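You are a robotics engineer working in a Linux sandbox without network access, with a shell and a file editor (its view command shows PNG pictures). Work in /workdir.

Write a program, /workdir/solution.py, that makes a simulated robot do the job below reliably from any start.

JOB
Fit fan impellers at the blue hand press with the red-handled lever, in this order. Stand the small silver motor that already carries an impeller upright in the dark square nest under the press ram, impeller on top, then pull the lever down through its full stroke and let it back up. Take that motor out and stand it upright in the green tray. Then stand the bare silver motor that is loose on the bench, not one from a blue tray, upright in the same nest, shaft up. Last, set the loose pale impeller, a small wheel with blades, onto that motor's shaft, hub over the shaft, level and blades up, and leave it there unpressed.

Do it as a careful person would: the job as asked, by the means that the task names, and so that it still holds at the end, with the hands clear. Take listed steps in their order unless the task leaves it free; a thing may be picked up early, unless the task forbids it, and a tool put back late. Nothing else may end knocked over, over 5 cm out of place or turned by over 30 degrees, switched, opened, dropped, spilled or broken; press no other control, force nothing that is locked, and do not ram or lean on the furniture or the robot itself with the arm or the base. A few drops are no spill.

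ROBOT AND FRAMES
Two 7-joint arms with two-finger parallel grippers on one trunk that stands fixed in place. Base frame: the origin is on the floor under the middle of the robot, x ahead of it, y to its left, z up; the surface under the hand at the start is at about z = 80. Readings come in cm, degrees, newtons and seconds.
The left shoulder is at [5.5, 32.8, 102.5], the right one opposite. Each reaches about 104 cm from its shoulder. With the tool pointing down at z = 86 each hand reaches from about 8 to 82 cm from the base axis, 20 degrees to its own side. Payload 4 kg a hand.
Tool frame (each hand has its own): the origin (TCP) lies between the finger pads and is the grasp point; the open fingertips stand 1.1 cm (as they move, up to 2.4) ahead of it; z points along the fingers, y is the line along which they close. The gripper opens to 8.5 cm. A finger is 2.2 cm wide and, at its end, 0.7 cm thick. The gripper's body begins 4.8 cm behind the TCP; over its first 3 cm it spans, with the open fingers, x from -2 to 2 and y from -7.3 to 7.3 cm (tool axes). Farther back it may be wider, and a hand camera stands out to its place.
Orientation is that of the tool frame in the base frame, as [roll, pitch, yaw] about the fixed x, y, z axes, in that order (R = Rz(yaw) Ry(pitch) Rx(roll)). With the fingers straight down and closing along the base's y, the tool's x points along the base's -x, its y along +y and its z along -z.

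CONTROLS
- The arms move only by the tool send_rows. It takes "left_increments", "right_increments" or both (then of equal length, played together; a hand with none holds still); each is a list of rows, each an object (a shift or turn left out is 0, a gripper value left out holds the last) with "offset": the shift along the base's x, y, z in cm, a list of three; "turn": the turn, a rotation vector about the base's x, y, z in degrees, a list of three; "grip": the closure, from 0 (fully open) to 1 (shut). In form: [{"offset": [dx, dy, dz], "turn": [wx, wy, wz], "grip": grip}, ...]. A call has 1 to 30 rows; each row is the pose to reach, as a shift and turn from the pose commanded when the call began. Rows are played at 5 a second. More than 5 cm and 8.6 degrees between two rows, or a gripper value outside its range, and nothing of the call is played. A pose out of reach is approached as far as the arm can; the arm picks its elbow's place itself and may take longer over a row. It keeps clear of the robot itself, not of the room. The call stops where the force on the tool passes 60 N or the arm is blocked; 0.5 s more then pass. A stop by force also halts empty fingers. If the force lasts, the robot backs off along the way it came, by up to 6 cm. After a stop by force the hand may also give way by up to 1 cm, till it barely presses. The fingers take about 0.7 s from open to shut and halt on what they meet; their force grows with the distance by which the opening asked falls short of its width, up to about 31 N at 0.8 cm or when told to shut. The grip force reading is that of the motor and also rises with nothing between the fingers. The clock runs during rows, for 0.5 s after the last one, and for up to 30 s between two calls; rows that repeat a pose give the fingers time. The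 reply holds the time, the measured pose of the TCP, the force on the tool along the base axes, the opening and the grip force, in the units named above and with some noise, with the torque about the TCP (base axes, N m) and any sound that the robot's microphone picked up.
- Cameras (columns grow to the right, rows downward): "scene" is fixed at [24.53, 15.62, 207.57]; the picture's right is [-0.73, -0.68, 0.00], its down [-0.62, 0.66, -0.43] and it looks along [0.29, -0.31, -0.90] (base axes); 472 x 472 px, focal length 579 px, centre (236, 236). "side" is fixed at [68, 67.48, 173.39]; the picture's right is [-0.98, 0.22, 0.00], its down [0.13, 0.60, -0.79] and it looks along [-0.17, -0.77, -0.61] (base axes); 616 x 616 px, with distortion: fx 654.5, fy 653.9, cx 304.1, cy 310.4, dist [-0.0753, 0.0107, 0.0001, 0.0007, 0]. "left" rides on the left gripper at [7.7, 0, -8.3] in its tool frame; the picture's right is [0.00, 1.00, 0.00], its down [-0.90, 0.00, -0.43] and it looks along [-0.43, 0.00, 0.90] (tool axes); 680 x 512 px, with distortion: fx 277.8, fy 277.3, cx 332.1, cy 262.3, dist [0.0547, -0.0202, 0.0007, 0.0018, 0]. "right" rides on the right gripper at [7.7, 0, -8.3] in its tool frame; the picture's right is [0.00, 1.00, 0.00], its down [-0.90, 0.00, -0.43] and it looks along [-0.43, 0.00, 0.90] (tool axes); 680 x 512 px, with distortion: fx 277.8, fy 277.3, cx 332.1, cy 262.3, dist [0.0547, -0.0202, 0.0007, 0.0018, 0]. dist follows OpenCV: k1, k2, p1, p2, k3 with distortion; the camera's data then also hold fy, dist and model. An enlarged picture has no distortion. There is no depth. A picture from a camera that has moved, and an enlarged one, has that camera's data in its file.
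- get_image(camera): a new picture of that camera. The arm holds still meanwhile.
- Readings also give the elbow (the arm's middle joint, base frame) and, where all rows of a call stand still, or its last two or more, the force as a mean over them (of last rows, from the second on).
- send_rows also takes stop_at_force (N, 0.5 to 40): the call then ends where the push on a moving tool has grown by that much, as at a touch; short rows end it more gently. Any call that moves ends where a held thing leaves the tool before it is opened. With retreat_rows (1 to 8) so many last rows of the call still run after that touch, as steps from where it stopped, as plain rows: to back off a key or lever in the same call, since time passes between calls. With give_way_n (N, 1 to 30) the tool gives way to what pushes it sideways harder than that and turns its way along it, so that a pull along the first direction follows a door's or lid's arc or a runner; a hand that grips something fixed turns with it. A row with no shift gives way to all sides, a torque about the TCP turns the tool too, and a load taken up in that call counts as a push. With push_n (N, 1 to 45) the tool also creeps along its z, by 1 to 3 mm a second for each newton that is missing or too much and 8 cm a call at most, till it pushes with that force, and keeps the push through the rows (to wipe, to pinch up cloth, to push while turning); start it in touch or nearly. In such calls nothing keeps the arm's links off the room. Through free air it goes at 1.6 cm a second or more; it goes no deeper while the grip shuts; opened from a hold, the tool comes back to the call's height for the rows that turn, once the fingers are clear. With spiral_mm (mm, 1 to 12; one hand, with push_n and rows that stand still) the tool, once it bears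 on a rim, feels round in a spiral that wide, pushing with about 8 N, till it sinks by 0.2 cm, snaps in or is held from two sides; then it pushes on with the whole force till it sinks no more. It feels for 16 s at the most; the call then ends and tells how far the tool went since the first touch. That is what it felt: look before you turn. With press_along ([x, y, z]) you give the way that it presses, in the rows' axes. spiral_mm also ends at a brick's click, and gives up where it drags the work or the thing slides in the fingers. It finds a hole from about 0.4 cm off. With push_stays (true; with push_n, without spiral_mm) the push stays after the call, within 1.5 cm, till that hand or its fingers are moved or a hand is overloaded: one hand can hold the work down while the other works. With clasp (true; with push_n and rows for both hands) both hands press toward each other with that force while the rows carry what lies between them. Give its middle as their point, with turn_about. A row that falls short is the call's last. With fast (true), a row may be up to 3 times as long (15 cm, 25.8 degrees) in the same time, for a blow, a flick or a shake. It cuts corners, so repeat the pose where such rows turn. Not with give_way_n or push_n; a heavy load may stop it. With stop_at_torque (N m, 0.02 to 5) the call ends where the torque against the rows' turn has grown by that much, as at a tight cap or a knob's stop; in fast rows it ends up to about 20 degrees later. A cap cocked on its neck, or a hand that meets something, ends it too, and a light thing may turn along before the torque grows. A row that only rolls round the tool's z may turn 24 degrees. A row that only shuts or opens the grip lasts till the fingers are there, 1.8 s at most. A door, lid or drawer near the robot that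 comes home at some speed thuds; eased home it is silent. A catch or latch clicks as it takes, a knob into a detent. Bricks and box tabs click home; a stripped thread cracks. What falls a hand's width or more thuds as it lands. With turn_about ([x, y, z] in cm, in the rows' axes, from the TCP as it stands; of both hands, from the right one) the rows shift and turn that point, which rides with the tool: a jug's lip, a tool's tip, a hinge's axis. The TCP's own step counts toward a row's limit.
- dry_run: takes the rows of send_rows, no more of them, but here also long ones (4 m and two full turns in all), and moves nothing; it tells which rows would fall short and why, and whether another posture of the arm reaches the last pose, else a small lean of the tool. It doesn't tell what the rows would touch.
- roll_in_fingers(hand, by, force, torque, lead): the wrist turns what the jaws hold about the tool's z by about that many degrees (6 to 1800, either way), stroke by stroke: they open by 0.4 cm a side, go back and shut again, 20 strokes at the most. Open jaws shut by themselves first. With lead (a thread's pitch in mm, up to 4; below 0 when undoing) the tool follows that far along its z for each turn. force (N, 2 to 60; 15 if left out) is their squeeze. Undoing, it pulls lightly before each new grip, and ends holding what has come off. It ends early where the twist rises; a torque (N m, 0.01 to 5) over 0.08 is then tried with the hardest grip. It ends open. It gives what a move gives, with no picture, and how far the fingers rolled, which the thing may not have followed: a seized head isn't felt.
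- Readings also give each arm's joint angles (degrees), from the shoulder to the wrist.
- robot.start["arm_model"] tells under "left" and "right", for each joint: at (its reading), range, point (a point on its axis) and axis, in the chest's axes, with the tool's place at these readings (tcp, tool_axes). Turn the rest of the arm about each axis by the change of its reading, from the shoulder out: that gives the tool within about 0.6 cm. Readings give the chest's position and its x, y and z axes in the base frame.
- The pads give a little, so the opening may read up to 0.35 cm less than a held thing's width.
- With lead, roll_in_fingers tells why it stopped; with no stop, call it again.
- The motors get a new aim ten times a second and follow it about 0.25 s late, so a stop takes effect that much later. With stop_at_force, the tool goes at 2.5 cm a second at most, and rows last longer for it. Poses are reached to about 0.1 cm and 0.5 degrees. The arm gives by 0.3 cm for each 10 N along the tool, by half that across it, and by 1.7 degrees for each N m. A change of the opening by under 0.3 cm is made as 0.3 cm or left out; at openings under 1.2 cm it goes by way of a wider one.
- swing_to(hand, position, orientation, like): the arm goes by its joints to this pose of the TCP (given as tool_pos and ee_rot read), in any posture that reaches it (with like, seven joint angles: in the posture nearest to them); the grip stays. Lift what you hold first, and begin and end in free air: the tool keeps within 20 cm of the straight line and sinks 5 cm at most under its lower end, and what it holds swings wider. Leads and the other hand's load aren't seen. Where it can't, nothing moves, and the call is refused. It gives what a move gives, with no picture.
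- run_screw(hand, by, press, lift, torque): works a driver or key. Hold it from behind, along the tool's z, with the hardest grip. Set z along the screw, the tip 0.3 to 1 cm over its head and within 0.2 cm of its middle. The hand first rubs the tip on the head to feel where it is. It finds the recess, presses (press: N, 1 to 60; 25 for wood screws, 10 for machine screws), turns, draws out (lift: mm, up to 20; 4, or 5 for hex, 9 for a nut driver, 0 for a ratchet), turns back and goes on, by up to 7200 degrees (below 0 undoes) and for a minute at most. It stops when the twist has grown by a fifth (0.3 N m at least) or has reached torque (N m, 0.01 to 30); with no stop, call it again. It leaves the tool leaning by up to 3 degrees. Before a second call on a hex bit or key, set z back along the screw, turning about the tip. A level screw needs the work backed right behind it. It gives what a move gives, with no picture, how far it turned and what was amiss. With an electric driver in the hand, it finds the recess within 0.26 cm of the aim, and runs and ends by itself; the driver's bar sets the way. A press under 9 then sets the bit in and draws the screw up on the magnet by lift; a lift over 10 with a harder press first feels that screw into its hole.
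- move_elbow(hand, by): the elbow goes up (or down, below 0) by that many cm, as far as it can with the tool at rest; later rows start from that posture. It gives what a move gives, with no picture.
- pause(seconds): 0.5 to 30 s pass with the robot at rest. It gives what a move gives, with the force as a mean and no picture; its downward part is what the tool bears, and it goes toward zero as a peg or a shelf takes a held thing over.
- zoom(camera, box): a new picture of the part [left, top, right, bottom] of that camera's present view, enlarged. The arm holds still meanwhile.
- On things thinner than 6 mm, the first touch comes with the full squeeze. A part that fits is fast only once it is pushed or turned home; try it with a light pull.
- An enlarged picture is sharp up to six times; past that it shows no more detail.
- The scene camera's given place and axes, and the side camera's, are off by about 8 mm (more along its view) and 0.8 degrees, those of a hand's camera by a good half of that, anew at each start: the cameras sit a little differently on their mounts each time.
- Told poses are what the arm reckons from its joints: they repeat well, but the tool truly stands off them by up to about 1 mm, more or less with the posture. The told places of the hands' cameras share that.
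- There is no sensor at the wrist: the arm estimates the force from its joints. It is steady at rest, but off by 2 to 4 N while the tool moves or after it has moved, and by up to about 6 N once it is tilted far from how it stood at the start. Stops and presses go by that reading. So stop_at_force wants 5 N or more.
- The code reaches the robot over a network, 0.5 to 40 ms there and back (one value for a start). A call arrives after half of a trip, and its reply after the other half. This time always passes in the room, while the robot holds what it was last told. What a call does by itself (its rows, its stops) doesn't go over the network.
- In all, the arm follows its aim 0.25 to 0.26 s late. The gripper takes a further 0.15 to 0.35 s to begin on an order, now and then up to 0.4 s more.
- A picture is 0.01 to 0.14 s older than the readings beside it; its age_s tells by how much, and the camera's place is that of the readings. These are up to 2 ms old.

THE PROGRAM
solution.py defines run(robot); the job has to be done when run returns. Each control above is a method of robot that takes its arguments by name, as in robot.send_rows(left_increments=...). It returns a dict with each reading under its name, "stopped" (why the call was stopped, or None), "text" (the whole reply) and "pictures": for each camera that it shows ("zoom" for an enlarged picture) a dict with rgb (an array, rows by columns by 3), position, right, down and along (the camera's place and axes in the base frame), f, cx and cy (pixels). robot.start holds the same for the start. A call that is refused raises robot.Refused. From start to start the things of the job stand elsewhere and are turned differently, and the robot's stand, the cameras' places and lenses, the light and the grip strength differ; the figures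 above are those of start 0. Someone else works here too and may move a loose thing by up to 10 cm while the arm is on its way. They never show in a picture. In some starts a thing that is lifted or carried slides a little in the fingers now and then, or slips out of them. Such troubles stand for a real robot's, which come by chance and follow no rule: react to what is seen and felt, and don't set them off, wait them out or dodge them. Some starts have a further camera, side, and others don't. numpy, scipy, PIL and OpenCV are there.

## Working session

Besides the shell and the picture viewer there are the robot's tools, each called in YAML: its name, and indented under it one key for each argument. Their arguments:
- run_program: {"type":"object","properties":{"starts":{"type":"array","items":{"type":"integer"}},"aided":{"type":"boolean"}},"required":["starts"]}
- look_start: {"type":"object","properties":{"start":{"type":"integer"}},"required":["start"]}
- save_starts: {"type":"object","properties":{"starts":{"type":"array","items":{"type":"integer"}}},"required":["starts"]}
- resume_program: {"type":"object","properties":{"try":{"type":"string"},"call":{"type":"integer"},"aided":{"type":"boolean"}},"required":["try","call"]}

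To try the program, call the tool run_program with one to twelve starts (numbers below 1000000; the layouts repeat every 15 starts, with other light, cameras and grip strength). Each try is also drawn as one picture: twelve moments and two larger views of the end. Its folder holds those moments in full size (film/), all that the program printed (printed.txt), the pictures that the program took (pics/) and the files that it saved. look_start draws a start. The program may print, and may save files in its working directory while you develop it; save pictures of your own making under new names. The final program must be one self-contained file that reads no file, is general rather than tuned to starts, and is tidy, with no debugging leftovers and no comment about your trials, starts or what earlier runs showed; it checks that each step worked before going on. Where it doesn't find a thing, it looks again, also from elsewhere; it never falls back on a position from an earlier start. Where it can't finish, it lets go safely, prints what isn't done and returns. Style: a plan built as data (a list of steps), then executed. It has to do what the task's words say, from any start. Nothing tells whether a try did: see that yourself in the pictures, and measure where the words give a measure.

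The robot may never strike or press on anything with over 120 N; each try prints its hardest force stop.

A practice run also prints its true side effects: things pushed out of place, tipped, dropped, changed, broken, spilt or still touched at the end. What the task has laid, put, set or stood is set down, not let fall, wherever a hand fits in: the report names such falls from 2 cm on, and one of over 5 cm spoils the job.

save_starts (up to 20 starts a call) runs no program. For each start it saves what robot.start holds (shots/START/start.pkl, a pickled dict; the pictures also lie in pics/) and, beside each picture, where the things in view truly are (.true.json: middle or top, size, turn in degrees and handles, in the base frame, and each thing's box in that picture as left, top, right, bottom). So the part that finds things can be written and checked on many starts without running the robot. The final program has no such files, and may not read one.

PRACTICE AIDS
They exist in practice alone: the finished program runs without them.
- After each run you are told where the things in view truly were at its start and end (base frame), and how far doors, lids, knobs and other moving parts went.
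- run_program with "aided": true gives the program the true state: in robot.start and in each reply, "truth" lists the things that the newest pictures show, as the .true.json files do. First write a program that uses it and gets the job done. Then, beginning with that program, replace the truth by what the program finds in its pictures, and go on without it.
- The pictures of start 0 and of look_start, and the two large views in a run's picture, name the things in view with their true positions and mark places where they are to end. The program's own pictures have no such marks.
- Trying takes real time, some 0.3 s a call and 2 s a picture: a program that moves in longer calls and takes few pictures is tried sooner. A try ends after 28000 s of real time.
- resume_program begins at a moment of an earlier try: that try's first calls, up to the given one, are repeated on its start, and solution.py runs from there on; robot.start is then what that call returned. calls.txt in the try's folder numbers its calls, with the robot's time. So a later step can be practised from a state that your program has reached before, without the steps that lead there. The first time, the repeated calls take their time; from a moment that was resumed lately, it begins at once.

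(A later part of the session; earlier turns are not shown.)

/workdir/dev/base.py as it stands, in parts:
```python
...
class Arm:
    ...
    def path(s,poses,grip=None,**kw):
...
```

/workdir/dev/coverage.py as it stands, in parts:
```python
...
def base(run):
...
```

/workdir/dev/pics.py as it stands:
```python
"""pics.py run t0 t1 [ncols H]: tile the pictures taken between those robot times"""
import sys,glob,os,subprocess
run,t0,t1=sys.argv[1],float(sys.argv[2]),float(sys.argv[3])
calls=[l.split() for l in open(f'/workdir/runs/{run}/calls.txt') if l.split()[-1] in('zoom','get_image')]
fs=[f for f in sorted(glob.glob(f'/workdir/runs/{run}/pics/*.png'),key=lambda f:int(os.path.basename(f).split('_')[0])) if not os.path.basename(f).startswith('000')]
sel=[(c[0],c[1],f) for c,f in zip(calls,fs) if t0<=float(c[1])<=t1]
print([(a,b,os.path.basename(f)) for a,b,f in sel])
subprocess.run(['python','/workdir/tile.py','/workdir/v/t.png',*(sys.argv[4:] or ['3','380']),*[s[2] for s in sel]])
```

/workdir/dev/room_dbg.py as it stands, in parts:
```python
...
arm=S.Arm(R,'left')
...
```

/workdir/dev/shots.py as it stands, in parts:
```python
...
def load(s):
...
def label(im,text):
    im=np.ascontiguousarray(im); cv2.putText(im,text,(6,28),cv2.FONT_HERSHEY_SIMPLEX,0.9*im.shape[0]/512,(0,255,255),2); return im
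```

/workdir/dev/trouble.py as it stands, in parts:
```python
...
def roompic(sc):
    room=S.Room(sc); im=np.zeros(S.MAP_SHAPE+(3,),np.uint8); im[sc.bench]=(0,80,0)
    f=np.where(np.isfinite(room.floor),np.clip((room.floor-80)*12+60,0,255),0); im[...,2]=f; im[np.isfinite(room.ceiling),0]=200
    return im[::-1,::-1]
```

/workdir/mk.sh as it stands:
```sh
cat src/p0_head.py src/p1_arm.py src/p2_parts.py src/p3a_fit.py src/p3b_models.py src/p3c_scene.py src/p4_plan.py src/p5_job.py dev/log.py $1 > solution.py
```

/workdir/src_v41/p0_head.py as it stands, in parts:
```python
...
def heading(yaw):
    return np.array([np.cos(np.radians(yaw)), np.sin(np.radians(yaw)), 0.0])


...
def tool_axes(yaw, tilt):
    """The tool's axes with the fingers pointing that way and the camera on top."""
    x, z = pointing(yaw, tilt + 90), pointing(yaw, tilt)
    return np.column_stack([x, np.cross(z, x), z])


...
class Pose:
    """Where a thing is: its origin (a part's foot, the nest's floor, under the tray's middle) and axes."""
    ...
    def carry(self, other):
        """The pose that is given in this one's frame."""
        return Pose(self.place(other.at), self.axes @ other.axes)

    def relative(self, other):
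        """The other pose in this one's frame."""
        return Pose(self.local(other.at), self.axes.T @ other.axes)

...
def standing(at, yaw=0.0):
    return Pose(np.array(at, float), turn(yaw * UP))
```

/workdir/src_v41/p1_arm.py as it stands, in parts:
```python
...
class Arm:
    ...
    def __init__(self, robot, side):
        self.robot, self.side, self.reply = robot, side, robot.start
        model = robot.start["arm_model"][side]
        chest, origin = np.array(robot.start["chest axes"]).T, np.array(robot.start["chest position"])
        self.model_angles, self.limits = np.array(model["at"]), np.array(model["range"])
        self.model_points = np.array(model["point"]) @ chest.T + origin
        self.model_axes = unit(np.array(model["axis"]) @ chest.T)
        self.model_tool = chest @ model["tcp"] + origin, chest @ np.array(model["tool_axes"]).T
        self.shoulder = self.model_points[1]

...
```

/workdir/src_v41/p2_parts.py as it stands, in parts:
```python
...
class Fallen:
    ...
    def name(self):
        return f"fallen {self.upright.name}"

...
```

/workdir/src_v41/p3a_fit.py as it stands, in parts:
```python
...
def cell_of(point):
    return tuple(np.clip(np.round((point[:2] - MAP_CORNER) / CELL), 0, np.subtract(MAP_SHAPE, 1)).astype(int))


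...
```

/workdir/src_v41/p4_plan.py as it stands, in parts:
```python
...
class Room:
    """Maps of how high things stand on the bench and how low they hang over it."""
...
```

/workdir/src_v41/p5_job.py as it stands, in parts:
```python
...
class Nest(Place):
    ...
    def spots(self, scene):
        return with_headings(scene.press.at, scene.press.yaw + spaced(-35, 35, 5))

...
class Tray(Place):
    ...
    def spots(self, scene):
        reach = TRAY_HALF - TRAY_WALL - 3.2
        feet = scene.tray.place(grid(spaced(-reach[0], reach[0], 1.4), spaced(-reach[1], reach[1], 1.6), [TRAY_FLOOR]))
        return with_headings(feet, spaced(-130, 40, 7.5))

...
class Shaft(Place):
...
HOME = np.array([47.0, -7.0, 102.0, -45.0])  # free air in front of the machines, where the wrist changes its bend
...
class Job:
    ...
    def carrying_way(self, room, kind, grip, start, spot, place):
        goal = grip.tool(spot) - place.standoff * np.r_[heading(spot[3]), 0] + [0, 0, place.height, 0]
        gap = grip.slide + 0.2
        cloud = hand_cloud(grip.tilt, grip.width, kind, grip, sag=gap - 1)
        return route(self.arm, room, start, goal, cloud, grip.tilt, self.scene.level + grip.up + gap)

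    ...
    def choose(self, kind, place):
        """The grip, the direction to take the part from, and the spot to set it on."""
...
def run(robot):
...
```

```bash
cd /workdir && sh mk.sh && cat dev/shots.py dev/coverage.py; sed -n 125,160p runs/041_start141/calls.txt | cut -c1-60 | paste - - - ; python dev/pics.py 041_start141 144 290 5 300
```

```text
import sys,glob,json,os,pickle
sys.path.insert(0,'/workdir')
import numpy as np, cv2
import solution as S
def shots(run):
    f=open(f'/workdir/runs/{run}/shots.pkl','rb'); out=[]
    while True:
        try: out.append(pickle.load(f))
        except EOFError: break
    fs=[f for f in sorted(glob.glob(f'/workdir/runs/{run}/pics/*.png'),key=lambda f:int(os.path.basename(f).split('_')[0])) if not os.path.basename(f).startswith('000')]
    fs=fs[len(fs)-len(out):]
    for s,f in zip(out,fs): s['file']=f
    return out
KINDS={k.name:k for k in (S.FITTED,S.PRESSED,S.BARE,S.WHEEL)}
KINDS.update({"fallen "+k.name:S.Fallen(k,k.repose[0]) for k in list(KINDS.values())}); KINDS["overturned impeller"]=S.Fallen(S.WHEEL,-90)
def load(s):
    d=json.load(open(s['file'].replace('.png','.json'))); d['rgb']=cv2.imread(s['file'])[...,::-1]
    tool=S.Pose(*s['tool'])
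    pic=S.Picture(d,S.Pose(*s['camera']),[(S.gripper_model(s['opening']),tool)])
    class A: side='left'; pose=tool
    class R: start={'pictures':{'left':None}}
    sc=S.Scene(R,A); sc.press=s['press'] and S.Pose(*s['press']); sc.tray=s['tray'] and S.Pose(*s['tray'])
    sc.parts={KINDS[k]:S.Pose(*v) for k,v in s['parts'].items()}
    sc.mounting=tool.relative(pic.camera); sc.picture=lambda *a,**k:pic
    return pic,sc,d
def tiles(images,cols,H,out='/workdir/v/t.png'):
    ims=[cv2.resize(i,(H,H)) for i in images]
    while len(ims)%cols: ims.append(np.zeros_like(ims[0]))
    cv2.imwrite(out,np.vstack([np.hstack(ims[i:i+cols]) for i in range(0,len(ims),cols)]))
def label(im,text):
    im=np.ascontiguousarray(im); cv2.putText(im,text,(6,28),cv2.FONT_HERSHEY_SIMPLEX,0.9*im.shape[0]/512,(0,255,255),2); return im
import sys,time,pickle,os; sys.path.insert(0,'/workdir/dev')
from room_dbg import *
from multiprocessing import Pool
RUNS=[f'027_start{n}' for n in range(64,74)]+[f'028_start{n}' for n in range(75,79)]
def base(run):
    f=f'/workdir/v/base_{run}.pkl'
    if not os.path.exists(f):
        t=[int(l.split()[0]) for l in open(f'/workdir/runs/{run}/log.txt') if 'DONE look' in l][0]
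        sc,_=scene_at(run,(0,t+.6)); s=[s for s in shots(run) if s['time']>t+1][0]
        pickle.dump((s,sc.bench,sc.clutter),open(f,'wb'))
    s,bench,clutter=pickle.load(open(f,'rb'))
    job=S.Job(R); sc=job.scene; sc.bench,sc.clutter=bench,clutter; sc.press,sc.tray=S.Pose(*s['press']),S.Pose(*s['tray'])
    sc.parts={KINDS[k]:S.Pose(*v) for k,v in s['parts'].items()}
    return job
def one(a):
    run,name,seed=a; job=base(run); sc=job.scene; kind=KINDS[name]; rng=np.random.default_rng(seed); up=kind.upright
    first=sc.press.at if up is S.PRESSED else sc.parts[up].at; last=sc.tray.at if up is S.PRESSED else sc.press.at
    for k in ([S.FITTED] if up is not S.FITTED else [])+[up]: sc.parts.pop(k,None)
    room=S.Room(sc)
    for _ in range(200):
        at=first+rng.uniform(0,1)*(last-first)+rng.normal(size=3)*[3.5,3.5,0]; at[2]=sc.ground(kind,at[None])[0]; pose=S.standing(at,rng.uniform(-180,180))
        pts=pose.carry(kind.rest).place(np.vstack([S.ring(r,z,12) for r,a_,b_ in up.bulk for z in np.linspace(a_,b_,3)]))
        cells=tuple(np.array([S.cell_of(p) for p in pts]).T)
        if (room.floor[cells]<pts[:,2]+0.4).all() and sc.bench[cells].all(): break
    sc.parts[kind]=pose; where='plate' if at[2]>sc.level+2 else 'tray' if at[2]>sc.level+0.2 else 'bench'
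    t=time.time()
    for turn_up in (True,False):
        try: g,y,s=job.choose(kind,S.Clearing(at,kind,turn_up)); return where,(round(g.tilt),g.turn),run,sc.press.local(at).round(1),round(pose.yaw),time.time()-t
        except S.NoWay: pass
    return where,None,run,sc.press.local(at).round(1),round(pose.yaw),time.time()-t
if __name__=='__main__':
    for r in RUNS: base(r)
    name,n=sys.argv[1],int(sys.argv[2])
    res=Pool(2).map(one,[(r,name,100*i+j) for i,r in enumerate(RUNS) for j in range(n)])
    from collections import Counter
    for w in ('bench','tray','plate'): print(w,sum(r[1] is not None for r in res if r[0]==w),'/',sum(r[0]==w for r in res))
    print(Counter(r[1] and r[1][0] for r in res),'max time',max(r[-1] for r in res))
    for r in res:
        if r[1] is None: print(r[0],r[2][-2:],r[3],r[4],end=' | ')
125 225.0 s swing_to	126 227.4 s swing_to	127 230.2 s send_rows
128 231.2 s pause	129 231.2 s get_image	130 232.2 s pause
131 232.2 s zoom	132 233.2 s send_rows	133 236.3 s send_rows
134 237.7 s send_rows	135 246.2 s send_rows	136 247.5 s send_rows
137 249.5 s send_rows	138 250.5 s pause	139 250.5 s get_image
140 251.7 s pause	141 251.8 s zoom	142 261.1 s send_rows
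143 262.1 s pause	144 262.1 s get_image	145 270.9 s send_rows
146 271.9 s pause	147 271.9 s get_image	148 281.5 s send_rows
149 282.5 s pause	150 282.5 s get_image	151 291.7 s send_rows
152 292.7 s pause	153 292.7 s get_image	154 301.4 s pause
155 301.4 s get_image	156 310.6 s pause	157 310.6 s get_image
[('84', '145.3', '105_left.png'), ('86', '146.7', '107_zoom.png'), ('88', '150.8', '110_zoom.png'), ('90', '155.5', '112_zoom.png'), ('99', '175.0', '123_left.png'), ('101', '176.4', '125_zoom.png'), ('103', '181.0', '128_zoom.png'), ('106', '188.1', '131_left.png'), ('108', '189.4', '133_zoom.png'), ('110', '190.8', '136_zoom.png'), ('112', '195.8', '138_zoom.png'), ('114', '200.5', '140_zoom.png'), ('117', '208.0', '144_left.png'), ('119', '209.2', '146_zoom.png'), ('129', '231.2', '158_left.png'), ('131', '232.2', '160_zoom.png'), ('139', '250.5', '169_left.png'), ('141', '251.8', '171_zoom.png'), ('144', '262.1', '175_left.png'), ('147', '271.9', '178_left.png'), ('150', '282.5', '182_left.png')]
```

View /workdir/v/t.png

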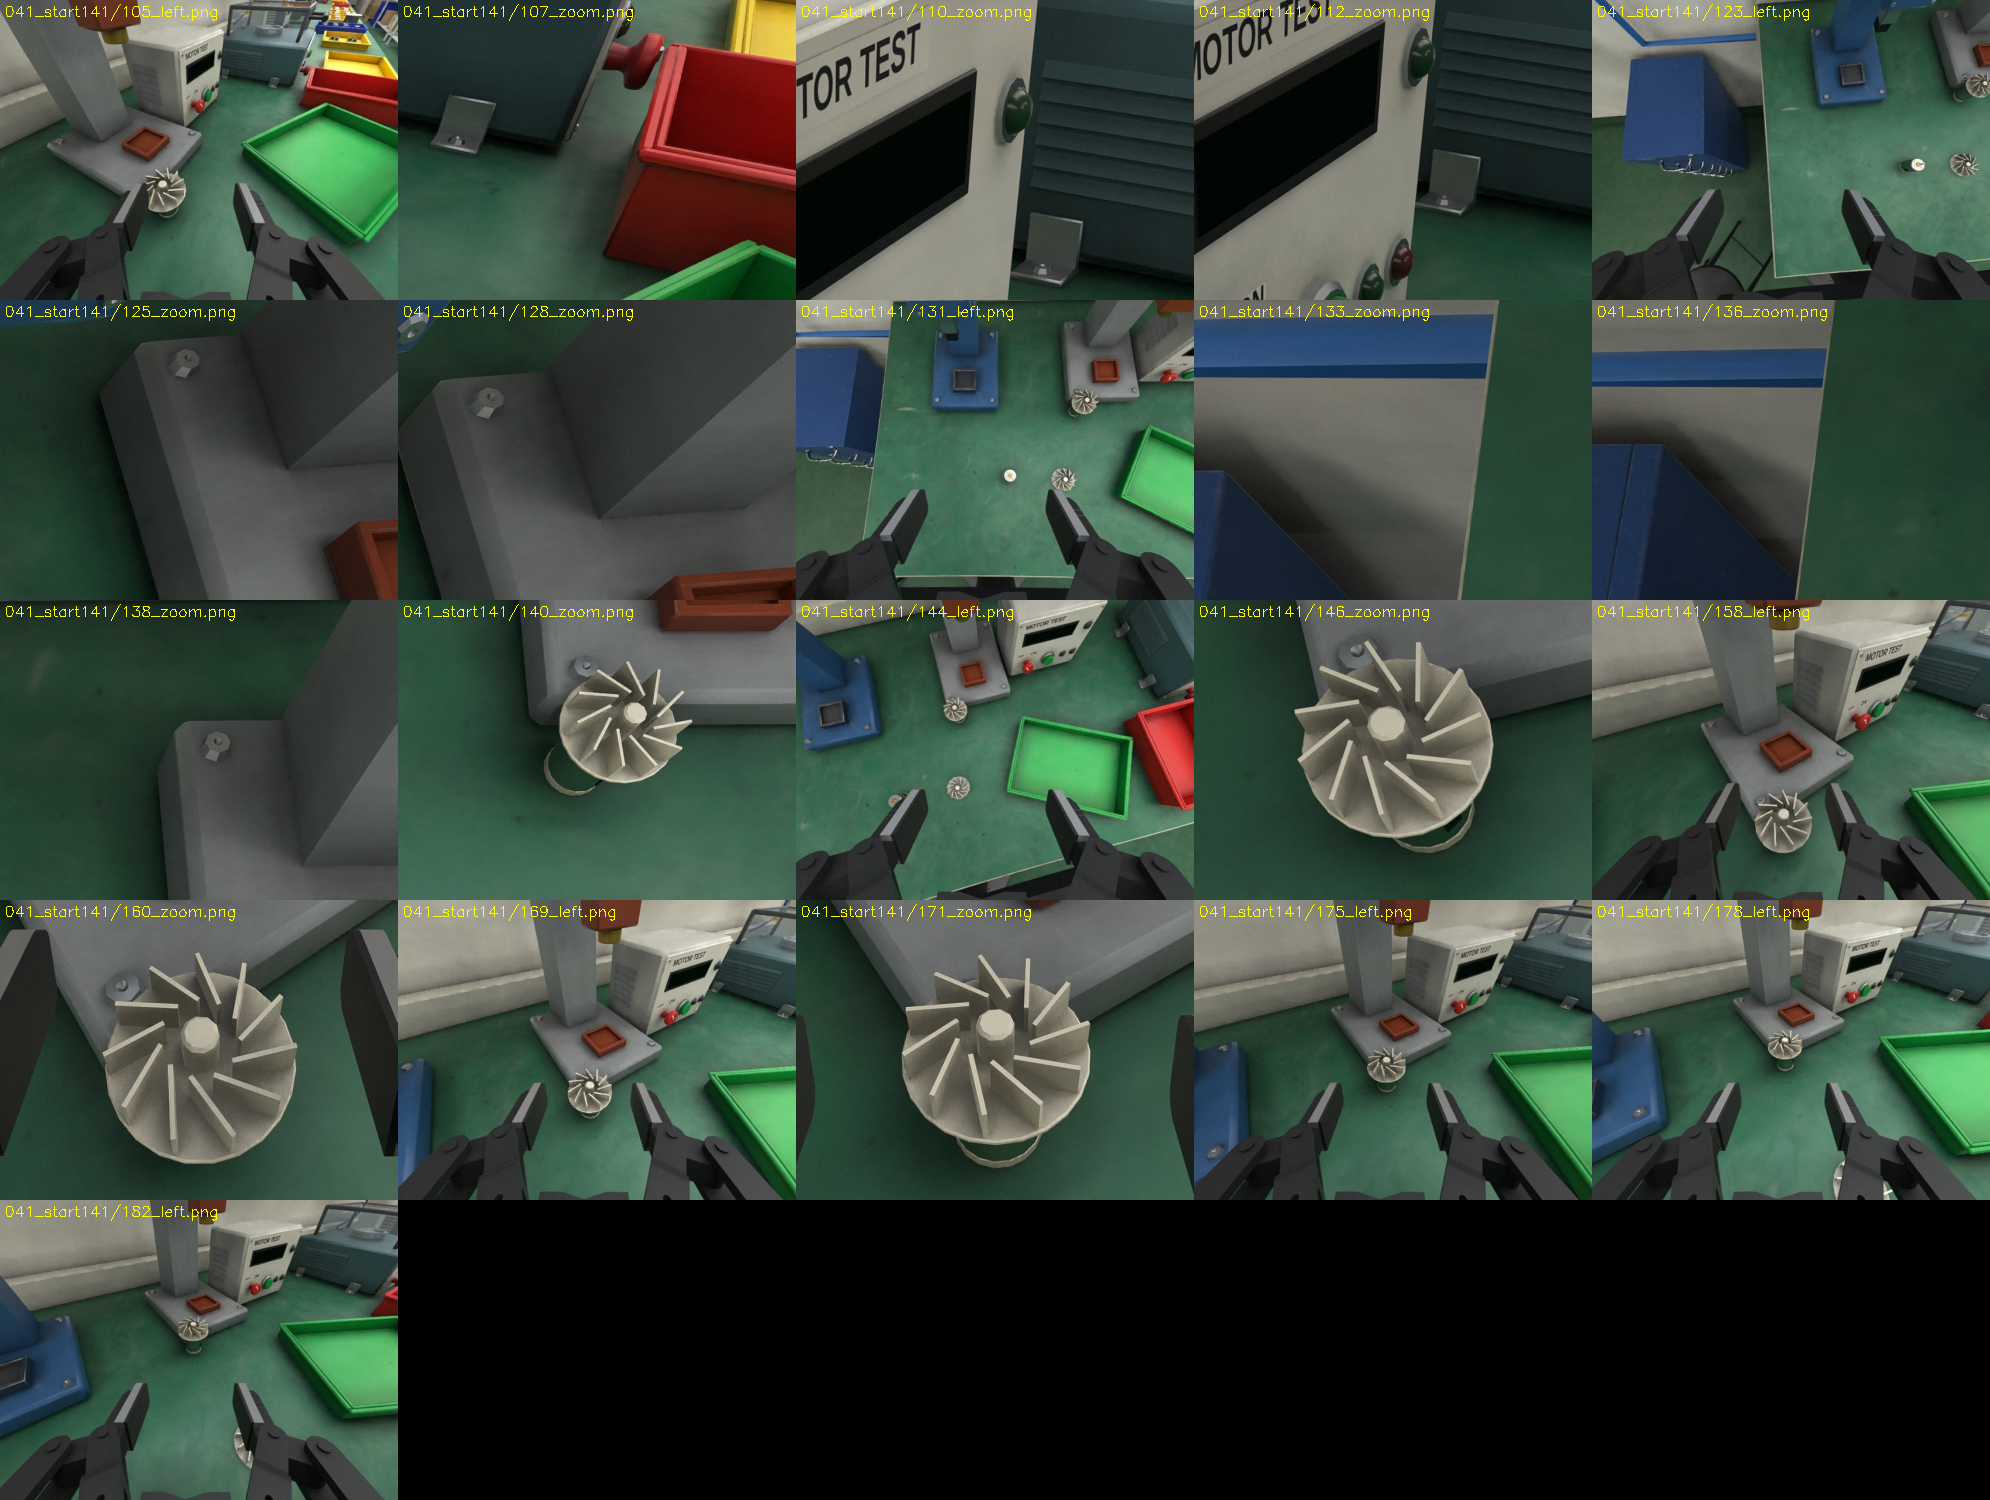

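```bash
cd /workdir && cat > dev/near.py <<'EOF'
import sys,time,pickle,os; sys.path.insert(0,'/workdir/dev')
from coverage import *
RUNS=[f'038_start{n}' for n in range(124,136)]+[f'039_start{n}' for n in (136,137,138)]
def told(run,n):
    f=glob.glob(f'/workdir/runs/{run}/pics/{n:03d}_*.png')[0]
    d=json.load(open(f.replace('.png','.json'))); d['rgb']=cv2.imread(f)[...,::-1]
    cam=S.Pose(np.array(d['position']),S.Rotation.from_matrix(np.column_stack([d['right'],d['down'],d['along']])).as_matrix())
    m=S.Pose(np.array([7.7,0,-8.3]),S.Rotation.from_matrix(np.column_stack([[0,1,0],[-0.9,0,-0.43],[-0.43,0,0.9]])).as_matrix())
    tool=cam.carry(m.relative(S.standing([0,0,0])))
    return d,cam,tool
def paths(job):
    sc=job.scene; out=[]; keep=dict(sc.parts)
    job.arm.reply=dict(job.arm.reply,left_tool_pos=list(S.HOME[:3]),left_ee_rot=list(S.Rotation.from_matrix(S.tool_axes(S.HOME[3],70)).as_euler('xyz',degrees=True)))
    for kind,place in ((S.FITTED,S.Nest()),(S.PRESSED,S.Tray()),(S.BARE,S.Nest()),(S.WHEEL,S.Shaft())):
        if kind is S.PRESSED: sc.parts[kind]=sc.parts.pop(S.FITTED)
        try:
            g,y,s=job.choose(kind,place); p=job.carrying_way(S.Room(sc,without=kind),kind,g,g.tool(np.r_[sc.parts[kind].at,y]),s,place)
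            out.append((kind,place,g,p,{k:v for k,v in sc.parts.items() if k is not kind}))
        except S.NoWay: s=place.spots(sc)[0]
        sc.parts[kind]=S.standing(s[:3])
    sc.parts=keep
    return out
def show(run):
    job=base(run); sc=job.scene; im=roompic(sc)[::-1,::-1].copy(); dist=S.ndimage.distance_transform_edt(~sc.clutter)*S.CELL; row=[]
    for kind,place,g,p,_ in paths(job):
        feet=p[:,:3]+g.back*np.array([S.heading(y) for y in p[:,3]])
        for q in feet: im[S.cell_of(q)]=(255,255,255)
        d=np.array([dist[S.cell_of(q)] for q in feet])
        row.append(f"{kind.name[:5]} min {d.min():4.1f} <7: {np.mean(d<7):.2f} z {np.mean(p[:,2]-g.up-80):.1f}")
    return ' | '.join(row),label(im[::-1,::-1][40:360,100:640],run[-3:])
if __name__=='__main__':
    for r in RUNS: base(r)
    res=Pool(2).map(show,RUNS)
    for r,(t,_) in zip(RUNS,res): print(r[-3:],t)
    cv2.imwrite('/workdir/v/t.png',np.vstack([np.hstack([x[1] for x in res[i:i+3]]) for i in range(0,15,3)]))
EOF
time python dev/near.py
```

```text
124 motor min 25.8 <7: 0.00 z 4.0 | press min  4.4 <7: 0.21 z 4.0 | bare  min 16.7 <7: 0.00 z 4.0 | impel min 22.7 <7: 0.00 z 2.8
125 motor min 25.5 <7: 0.00 z 4.5 | press min 11.5 <7: 0.00 z 3.7 | bare  min 25.3 <7: 0.00 z 3.6 | impel min 19.5 <7: 0.00 z 2.3
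126 motor min 25.8 <7: 0.00 z 5.1 | press min  4.4 <7: 0.18 z 3.6 | bare  min 24.1 <7: 0.00 z 3.7 | impel min 18.2 <7: 0.00 z 2.1
127 motor min 25.5 <7: 0.00 z 4.7 | press min 14.3 <7: 0.00 z 3.7 | bare  min 11.2 <7: 0.00 z 5.4 | impel min 25.4 <7: 0.00 z 2.3
128 motor min 25.5 <7: 0.00 z 3.2 | press min 10.6 <7: 0.00 z 3.7 | bare  min 13.9 <7: 0.00 z 3.9 | impel min 26.4 <7: 0.00 z 2.1
129 motor min 25.8 <7: 0.00 z 4.6 | press min  4.5 <7: 0.29 z 3.3 | bare  min 18.6 <7: 0.00 z 4.3 | impel min 25.3 <7: 0.00 z 2.2
130 motor min 25.5 <7: 0.00 z 4.9 | press min  5.5 <7: 0.23 z 3.6 | bare  min 22.0 <7: 0.00 z 3.4 | impel min 13.8 <7: 0.00 z 2.5
131 motor min 25.8 <7: 0.00 z 4.7 | press min 10.5 <7: 0.00 z 3.9 | bare  min 25.8 <7: 0.00 z 4.6 | impel min 22.0 <7: 0.00 z 2.1
132 motor min 25.5 <7: 0.00 z 3.9 | press min  4.8 <7: 0.23 z 3.8 | bare  min 25.5 <7: 0.00 z 4.7 | impel min 18.2 <7: 0.00 z 2.5
133 motor min 25.3 <7: 0.00 z 6.1 | press min  4.4 <7: 0.24 z 3.9 | bare  min 18.5 <7: 0.00 z 3.7 | impel min 21.3 <7: 0.00 z 2.5
134 motor min 25.8 <7: 0.00 z 3.8 | press min  5.4 <7: 0.23 z 3.9 | bare  min 25.8 <7: 0.00 z 3.6 | impel min 23.4 <7: 0.00 z 2.0
135 motor min 24.3 <7: 0.00 z 5.6 | press min  5.8 <7: 0.14 z 3.9 | bare  min 17.4 <7: 0.00 z 3.6 | impel min 23.2 <7: 0.00 z 2.2
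136 motor min 25.5 <7: 0.00 z 4.2 | press min  5.9 <7: 0.12 z 3.9 | bare  min 25.5 <7: 0.00 z 4.2 | impel min 21.6 <7: 0.00 z 2.5
137 motor min 25.8 <7: 0.00 z 4.9 | press min  8.5 <7: 0.00 z 3.7 | impel min 14.0 <7: 0.00 z 2.4
138 motor min 25.5 <7: 0.00 z 4.6 | press min  8.5 <7: 0.00 z 4.1 | bare  min 25.5 <7: 0.00 z 3.7 | impel min 21.0 <7: 0.00 z 2.4
real	0m22.376s
user	0m34.935s
sys	0m3.313s
```

View /workdir/v/t.png

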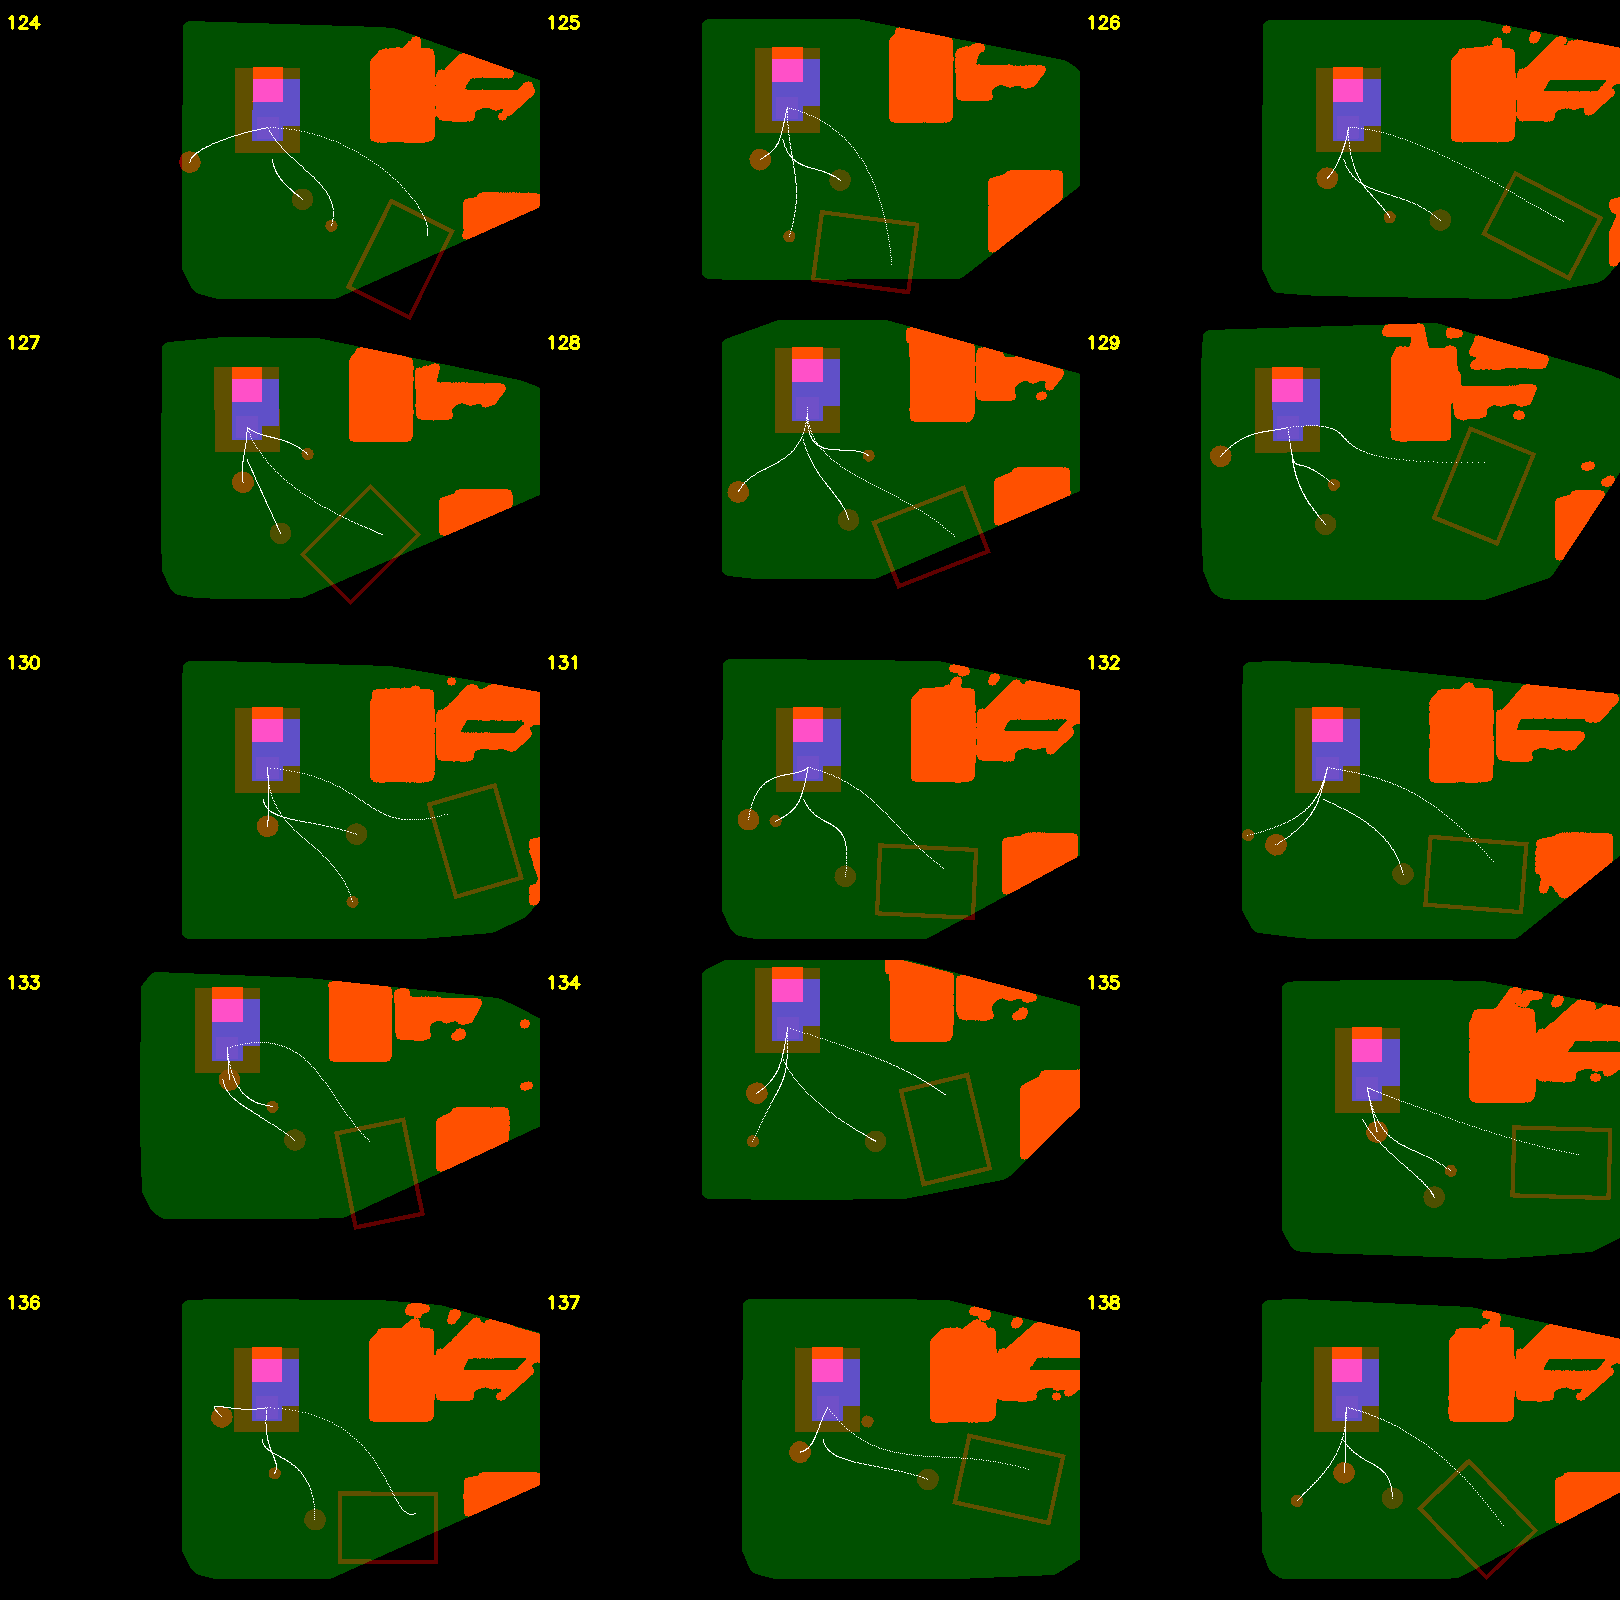

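```bash
cd /workdir && ls && wc -l src/* && cat src/p4_plan.py
```

```text
__pycache__
dev
mk.sh
mk_aided.sh
mkf.sh
mkm.sh
mont.py
pics
runs
shots
solution.py
solution_v35.py
solution_v38.py
solution_v41.py
src
src_v35
src_v38
src_v41
start0
summ.py
tile.py
v
  118 src/p0_head.py
  159 src/p1_arm.py
  157 src/p2_parts.py
  242 src/p3a_fit.py
  101 src/p3b_models.py
  281 src/p3c_scene.py
  122 src/p4_plan.py
  634 src/p5_job.py
 1814 total
# ---------------------------------------------------------------------------------- finding the way

MARGINS = (1.5, 1.0, 0.6, 0.25)
TALL = 45.0  # the height that is assumed for the press with its lever, and for unknown things
MOVED_AT_MOST = 10.0  # how far someone else may have shifted a thing


def hand_cloud(tilt, opening, held=None, grip=None, sag=0.0):
    """Points on the hand, the wrist and what is held, from the TCP: ahead, to the left, up."""
    tip, inner, knuckle = pad_tip(opening), opening / 2, 4.6 + 0.32 * opening
    points = [grid([-1.1, 1.1], [inner, inner + 0.75], spaced(tip - 3.75, tip, 1.0))]
    sides = [-1, 1] if tilt < STEEP else [-1]
    for z in spaced(tip - 3.2, -7.8, 1.0):
        outer = np.interp(-z, [3.2 - tip, 4.8], [inner + 1.4, knuckle])
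        across = spaced(0 if z < -4.8 else inner, outer, 1.2)
        points.append(grid(np.multiply(sides, 1.95 if z < -3 else 1.35), across, [z]))
    for z in np.r_[spaced(-7.8, -20, 1.3), -23, -26]:
        body = ring(3.8 if z > -12.5 else 4.7, z, 16)
        points.append(body if tilt < STEEP or z < -18 else body[body[:, 0] < 0.01])
    points.append(grid([-5.4], [0, 1.3, 2.6], spaced(-12.2, -8.5, 1.3)))
    points += [grid([6.4, 9.8], [0, 1.5], [-11.4, -8.2]), grid([7.6], [0, 4.5], [-15, -12.6])]
    points = np.vstack(points)
    points = np.unique(np.vstack([points, points * [1, -1, 1]]).round(3), axis=0) @ tool_axes(0, tilt).T
    wrist = np.vstack([ring(4, -6.5, 6), ring(7.5, -2, 20), ring(7.5, 15, 20)]) - WRIST_TO_TCP * pointing(0, tilt)
    points = np.vstack([points, wrist])
    if held:
        body = np.vstack(held.solids) @ turn((grip.turn or 0) * UP) + [grip.back, 0, -grip.up]
        points = np.vstack([points, body, body - sag * UP])
    return points


class Room:
    """Maps of how high things stand on the bench and how low they hang over it."""

    def __init__(self, scene, without=None):
        self.level = scene.level
        self.floor = np.full(MAP_SHAPE, -np.inf, np.float32)
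        self.ceiling = np.full(MAP_SHAPE, np.inf, np.float32)
        self.grown = {}
        solids = [scene.press.place(rectangle(*box)) for box in PRESS_STANDING]
        solids += [scene.press.place(rectangle(-NEST_OUTER, NEST_OUTER, -NEST_OUTER, NEST_OUTER, NEST_RIM))]
        if scene.tray is not None:
            solids += [scene.tray.place(wall) for wall in tray_walls(TRAY_HEIGHT)]
        elif scene.former_tray is not None:
            x, y = TRAY_HALF + MOVED_AT_MOST
            solids += [scene.former_tray.place(rectangle(-x, x, -y, y, TRAY_HEIGHT))]
        for kind, pose in scene.parts.items():
            if kind != without:
                solids += [pose.place(solid) for solid in kind.solids]
        for solid in sorted(solids, key=lambda points: points[:, 2].max()):
            draw(self.floor, solid, solid[:, 2].max())
        for box in reversed(PRESS_HANGING):
            solid = scene.press.place(rectangle(*box))
            draw(self.ceiling, solid, solid[0, 2])
        self.floor[scene.clutter] = self.level + TALL

    def free(self, points):
        """Whether all the points keep well away from everything."""
        cells = tuple(np.clip((points[:, :2] - MAP_CORNER) / CELL, 0, np.subtract(MAP_SHAPE, 1)).astype(int).T)
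        tops = np.where(np.isfinite(self.ceiling), self.level + TALL, np.maximum(self.floor, self.level))
        return np.all(points[:, 2] > cv2.dilate(tops.astype(np.float32), disc(2.0))[cells] + 1.5)

    def limits(self, poses, cloud, margin):
        """Lowest and highest TCP height at each pose that keeps this far beside everything."""
        if margin not in self.grown:
            self.grown[margin] = cv2.dilate(self.floor, disc(margin)), cv2.erode(self.ceiling, disc(margin))
        floor, ceiling = self.grown[margin]
        yaw = np.radians(poses[..., 3:]).astype(np.float32)
        ahead, left, up = cloud.T.astype(np.float32)
        cells = ((poses[..., :2] - MAP_CORNER) / CELL + 0.5).astype(np.float32)
        row = cells[..., :1] + (np.cos(yaw) * ahead - np.sin(yaw) * left) / CELL
        column = cells[..., 1:] + (np.sin(yaw) * ahead + np.cos(yaw) * left) / CELL
        cell = (np.clip(row, 0, MAP_SHAPE[0] - 1).astype(np.int32) * MAP_SHAPE[1]
                + np.clip(column, 0, MAP_SHAPE[1] - 1).astype(np.int32))
        return (floor.ravel()[cell] - up).max(-1), (ceiling.ravel()[cell] - up).min(-1)

    def clearance(self, poses, cloud, rise):
        """The widest margin with which the hand can stand at each pose and rise from it; 0 if none."""
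        best = np.zeros(len(poses))
        for margin in reversed(MARGINS):
            low, high = self.limits(poses, cloud, margin)
            best[(low + min(margin, 0.35) <= poses[:, 2]) & (poses[:, 2] + rise + 0.5 <= high)] = margin
        return best * (poses[:, 2] + cloud[:, 2].min() > self.level + 0.1)


def route(arm, room, start, goal, cloud, tilt, lowest):
    """A curve of poses (x, y, z, yaw) from over the start to over the goal, short and low.

    Carrying low keeps a slip from becoming a fall. Curves with two free control points are
    compared; each gets the least height that clears what is under the hand.
    """
    def curves(controls, count):
        t = np.linspace(0, 1, count)[:, None]
        return (start + t * (goal - start) + 3 * t * (1 - t) ** 2 * controls[:, :1]
                + 3 * t ** 2 * (1 - t) * controls[:, 1:])

    def lifted(paths, margin):
        low, high = room.limits(paths, cloud, margin)
        low = ndimage.maximum_filter1d(np.maximum(low + 1.0, lowest), 2, axis=1)
        low[:, [0, -1]] = np.maximum(low[:, [0, -1]], [start[2], goal[2]])
        steps = np.linalg.norm(np.diff(paths, axis=1) * [1, 1, 0, 0.2], axis=-1)
        along = np.cumsum(np.pad(steps, ((0, 0), (1, 0))), axis=1)
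        paths[..., 2] = (low[:, None] - np.abs(along[:, None] - along[..., None])).max(-1)
        slack = arm.slack(paths[..., :3], paths[..., 3], tilt)
        cost = np.sum(steps * (1 + 0.7 * (paths[:, 1:, 2] - lowest) + np.maximum(2 - slack[:, 1:], 0)), axis=1)
        allowed = np.minimum(slack[:, [0, -1]].min(axis=1, keepdims=True) - 0.5, 0)
        blocked = (paths[..., 2] > np.minimum(high - 0.5, max(lowest + 20, start[2], goal[2]))) | (slack < allowed)
        return np.where(blocked.any(axis=1), np.inf, cost)

    random = np.random.default_rng(0)
    for margin in MARGINS:
        controls = random.normal(size=(300, 2, 4)) * [20, 20, 0, 40] * np.linspace(0, 1, 300)[:, None, None]
        costs = lifted(curves(controls, 24), margin)
        nearby = controls[costs.argmin()] + random.normal(size=(100, 2, 4)) * [3, 3, 0, 8]
        controls, costs = np.vstack([controls, nearby]), np.r_[costs, lifted(curves(nearby, 24), margin)]
        paths = curves(controls[np.argsort(costs)[:12]], 100)
        costs = lifted(paths, margin)
        if np.isfinite(costs.min()):
            return paths[costs.argmin()]
    return None
```

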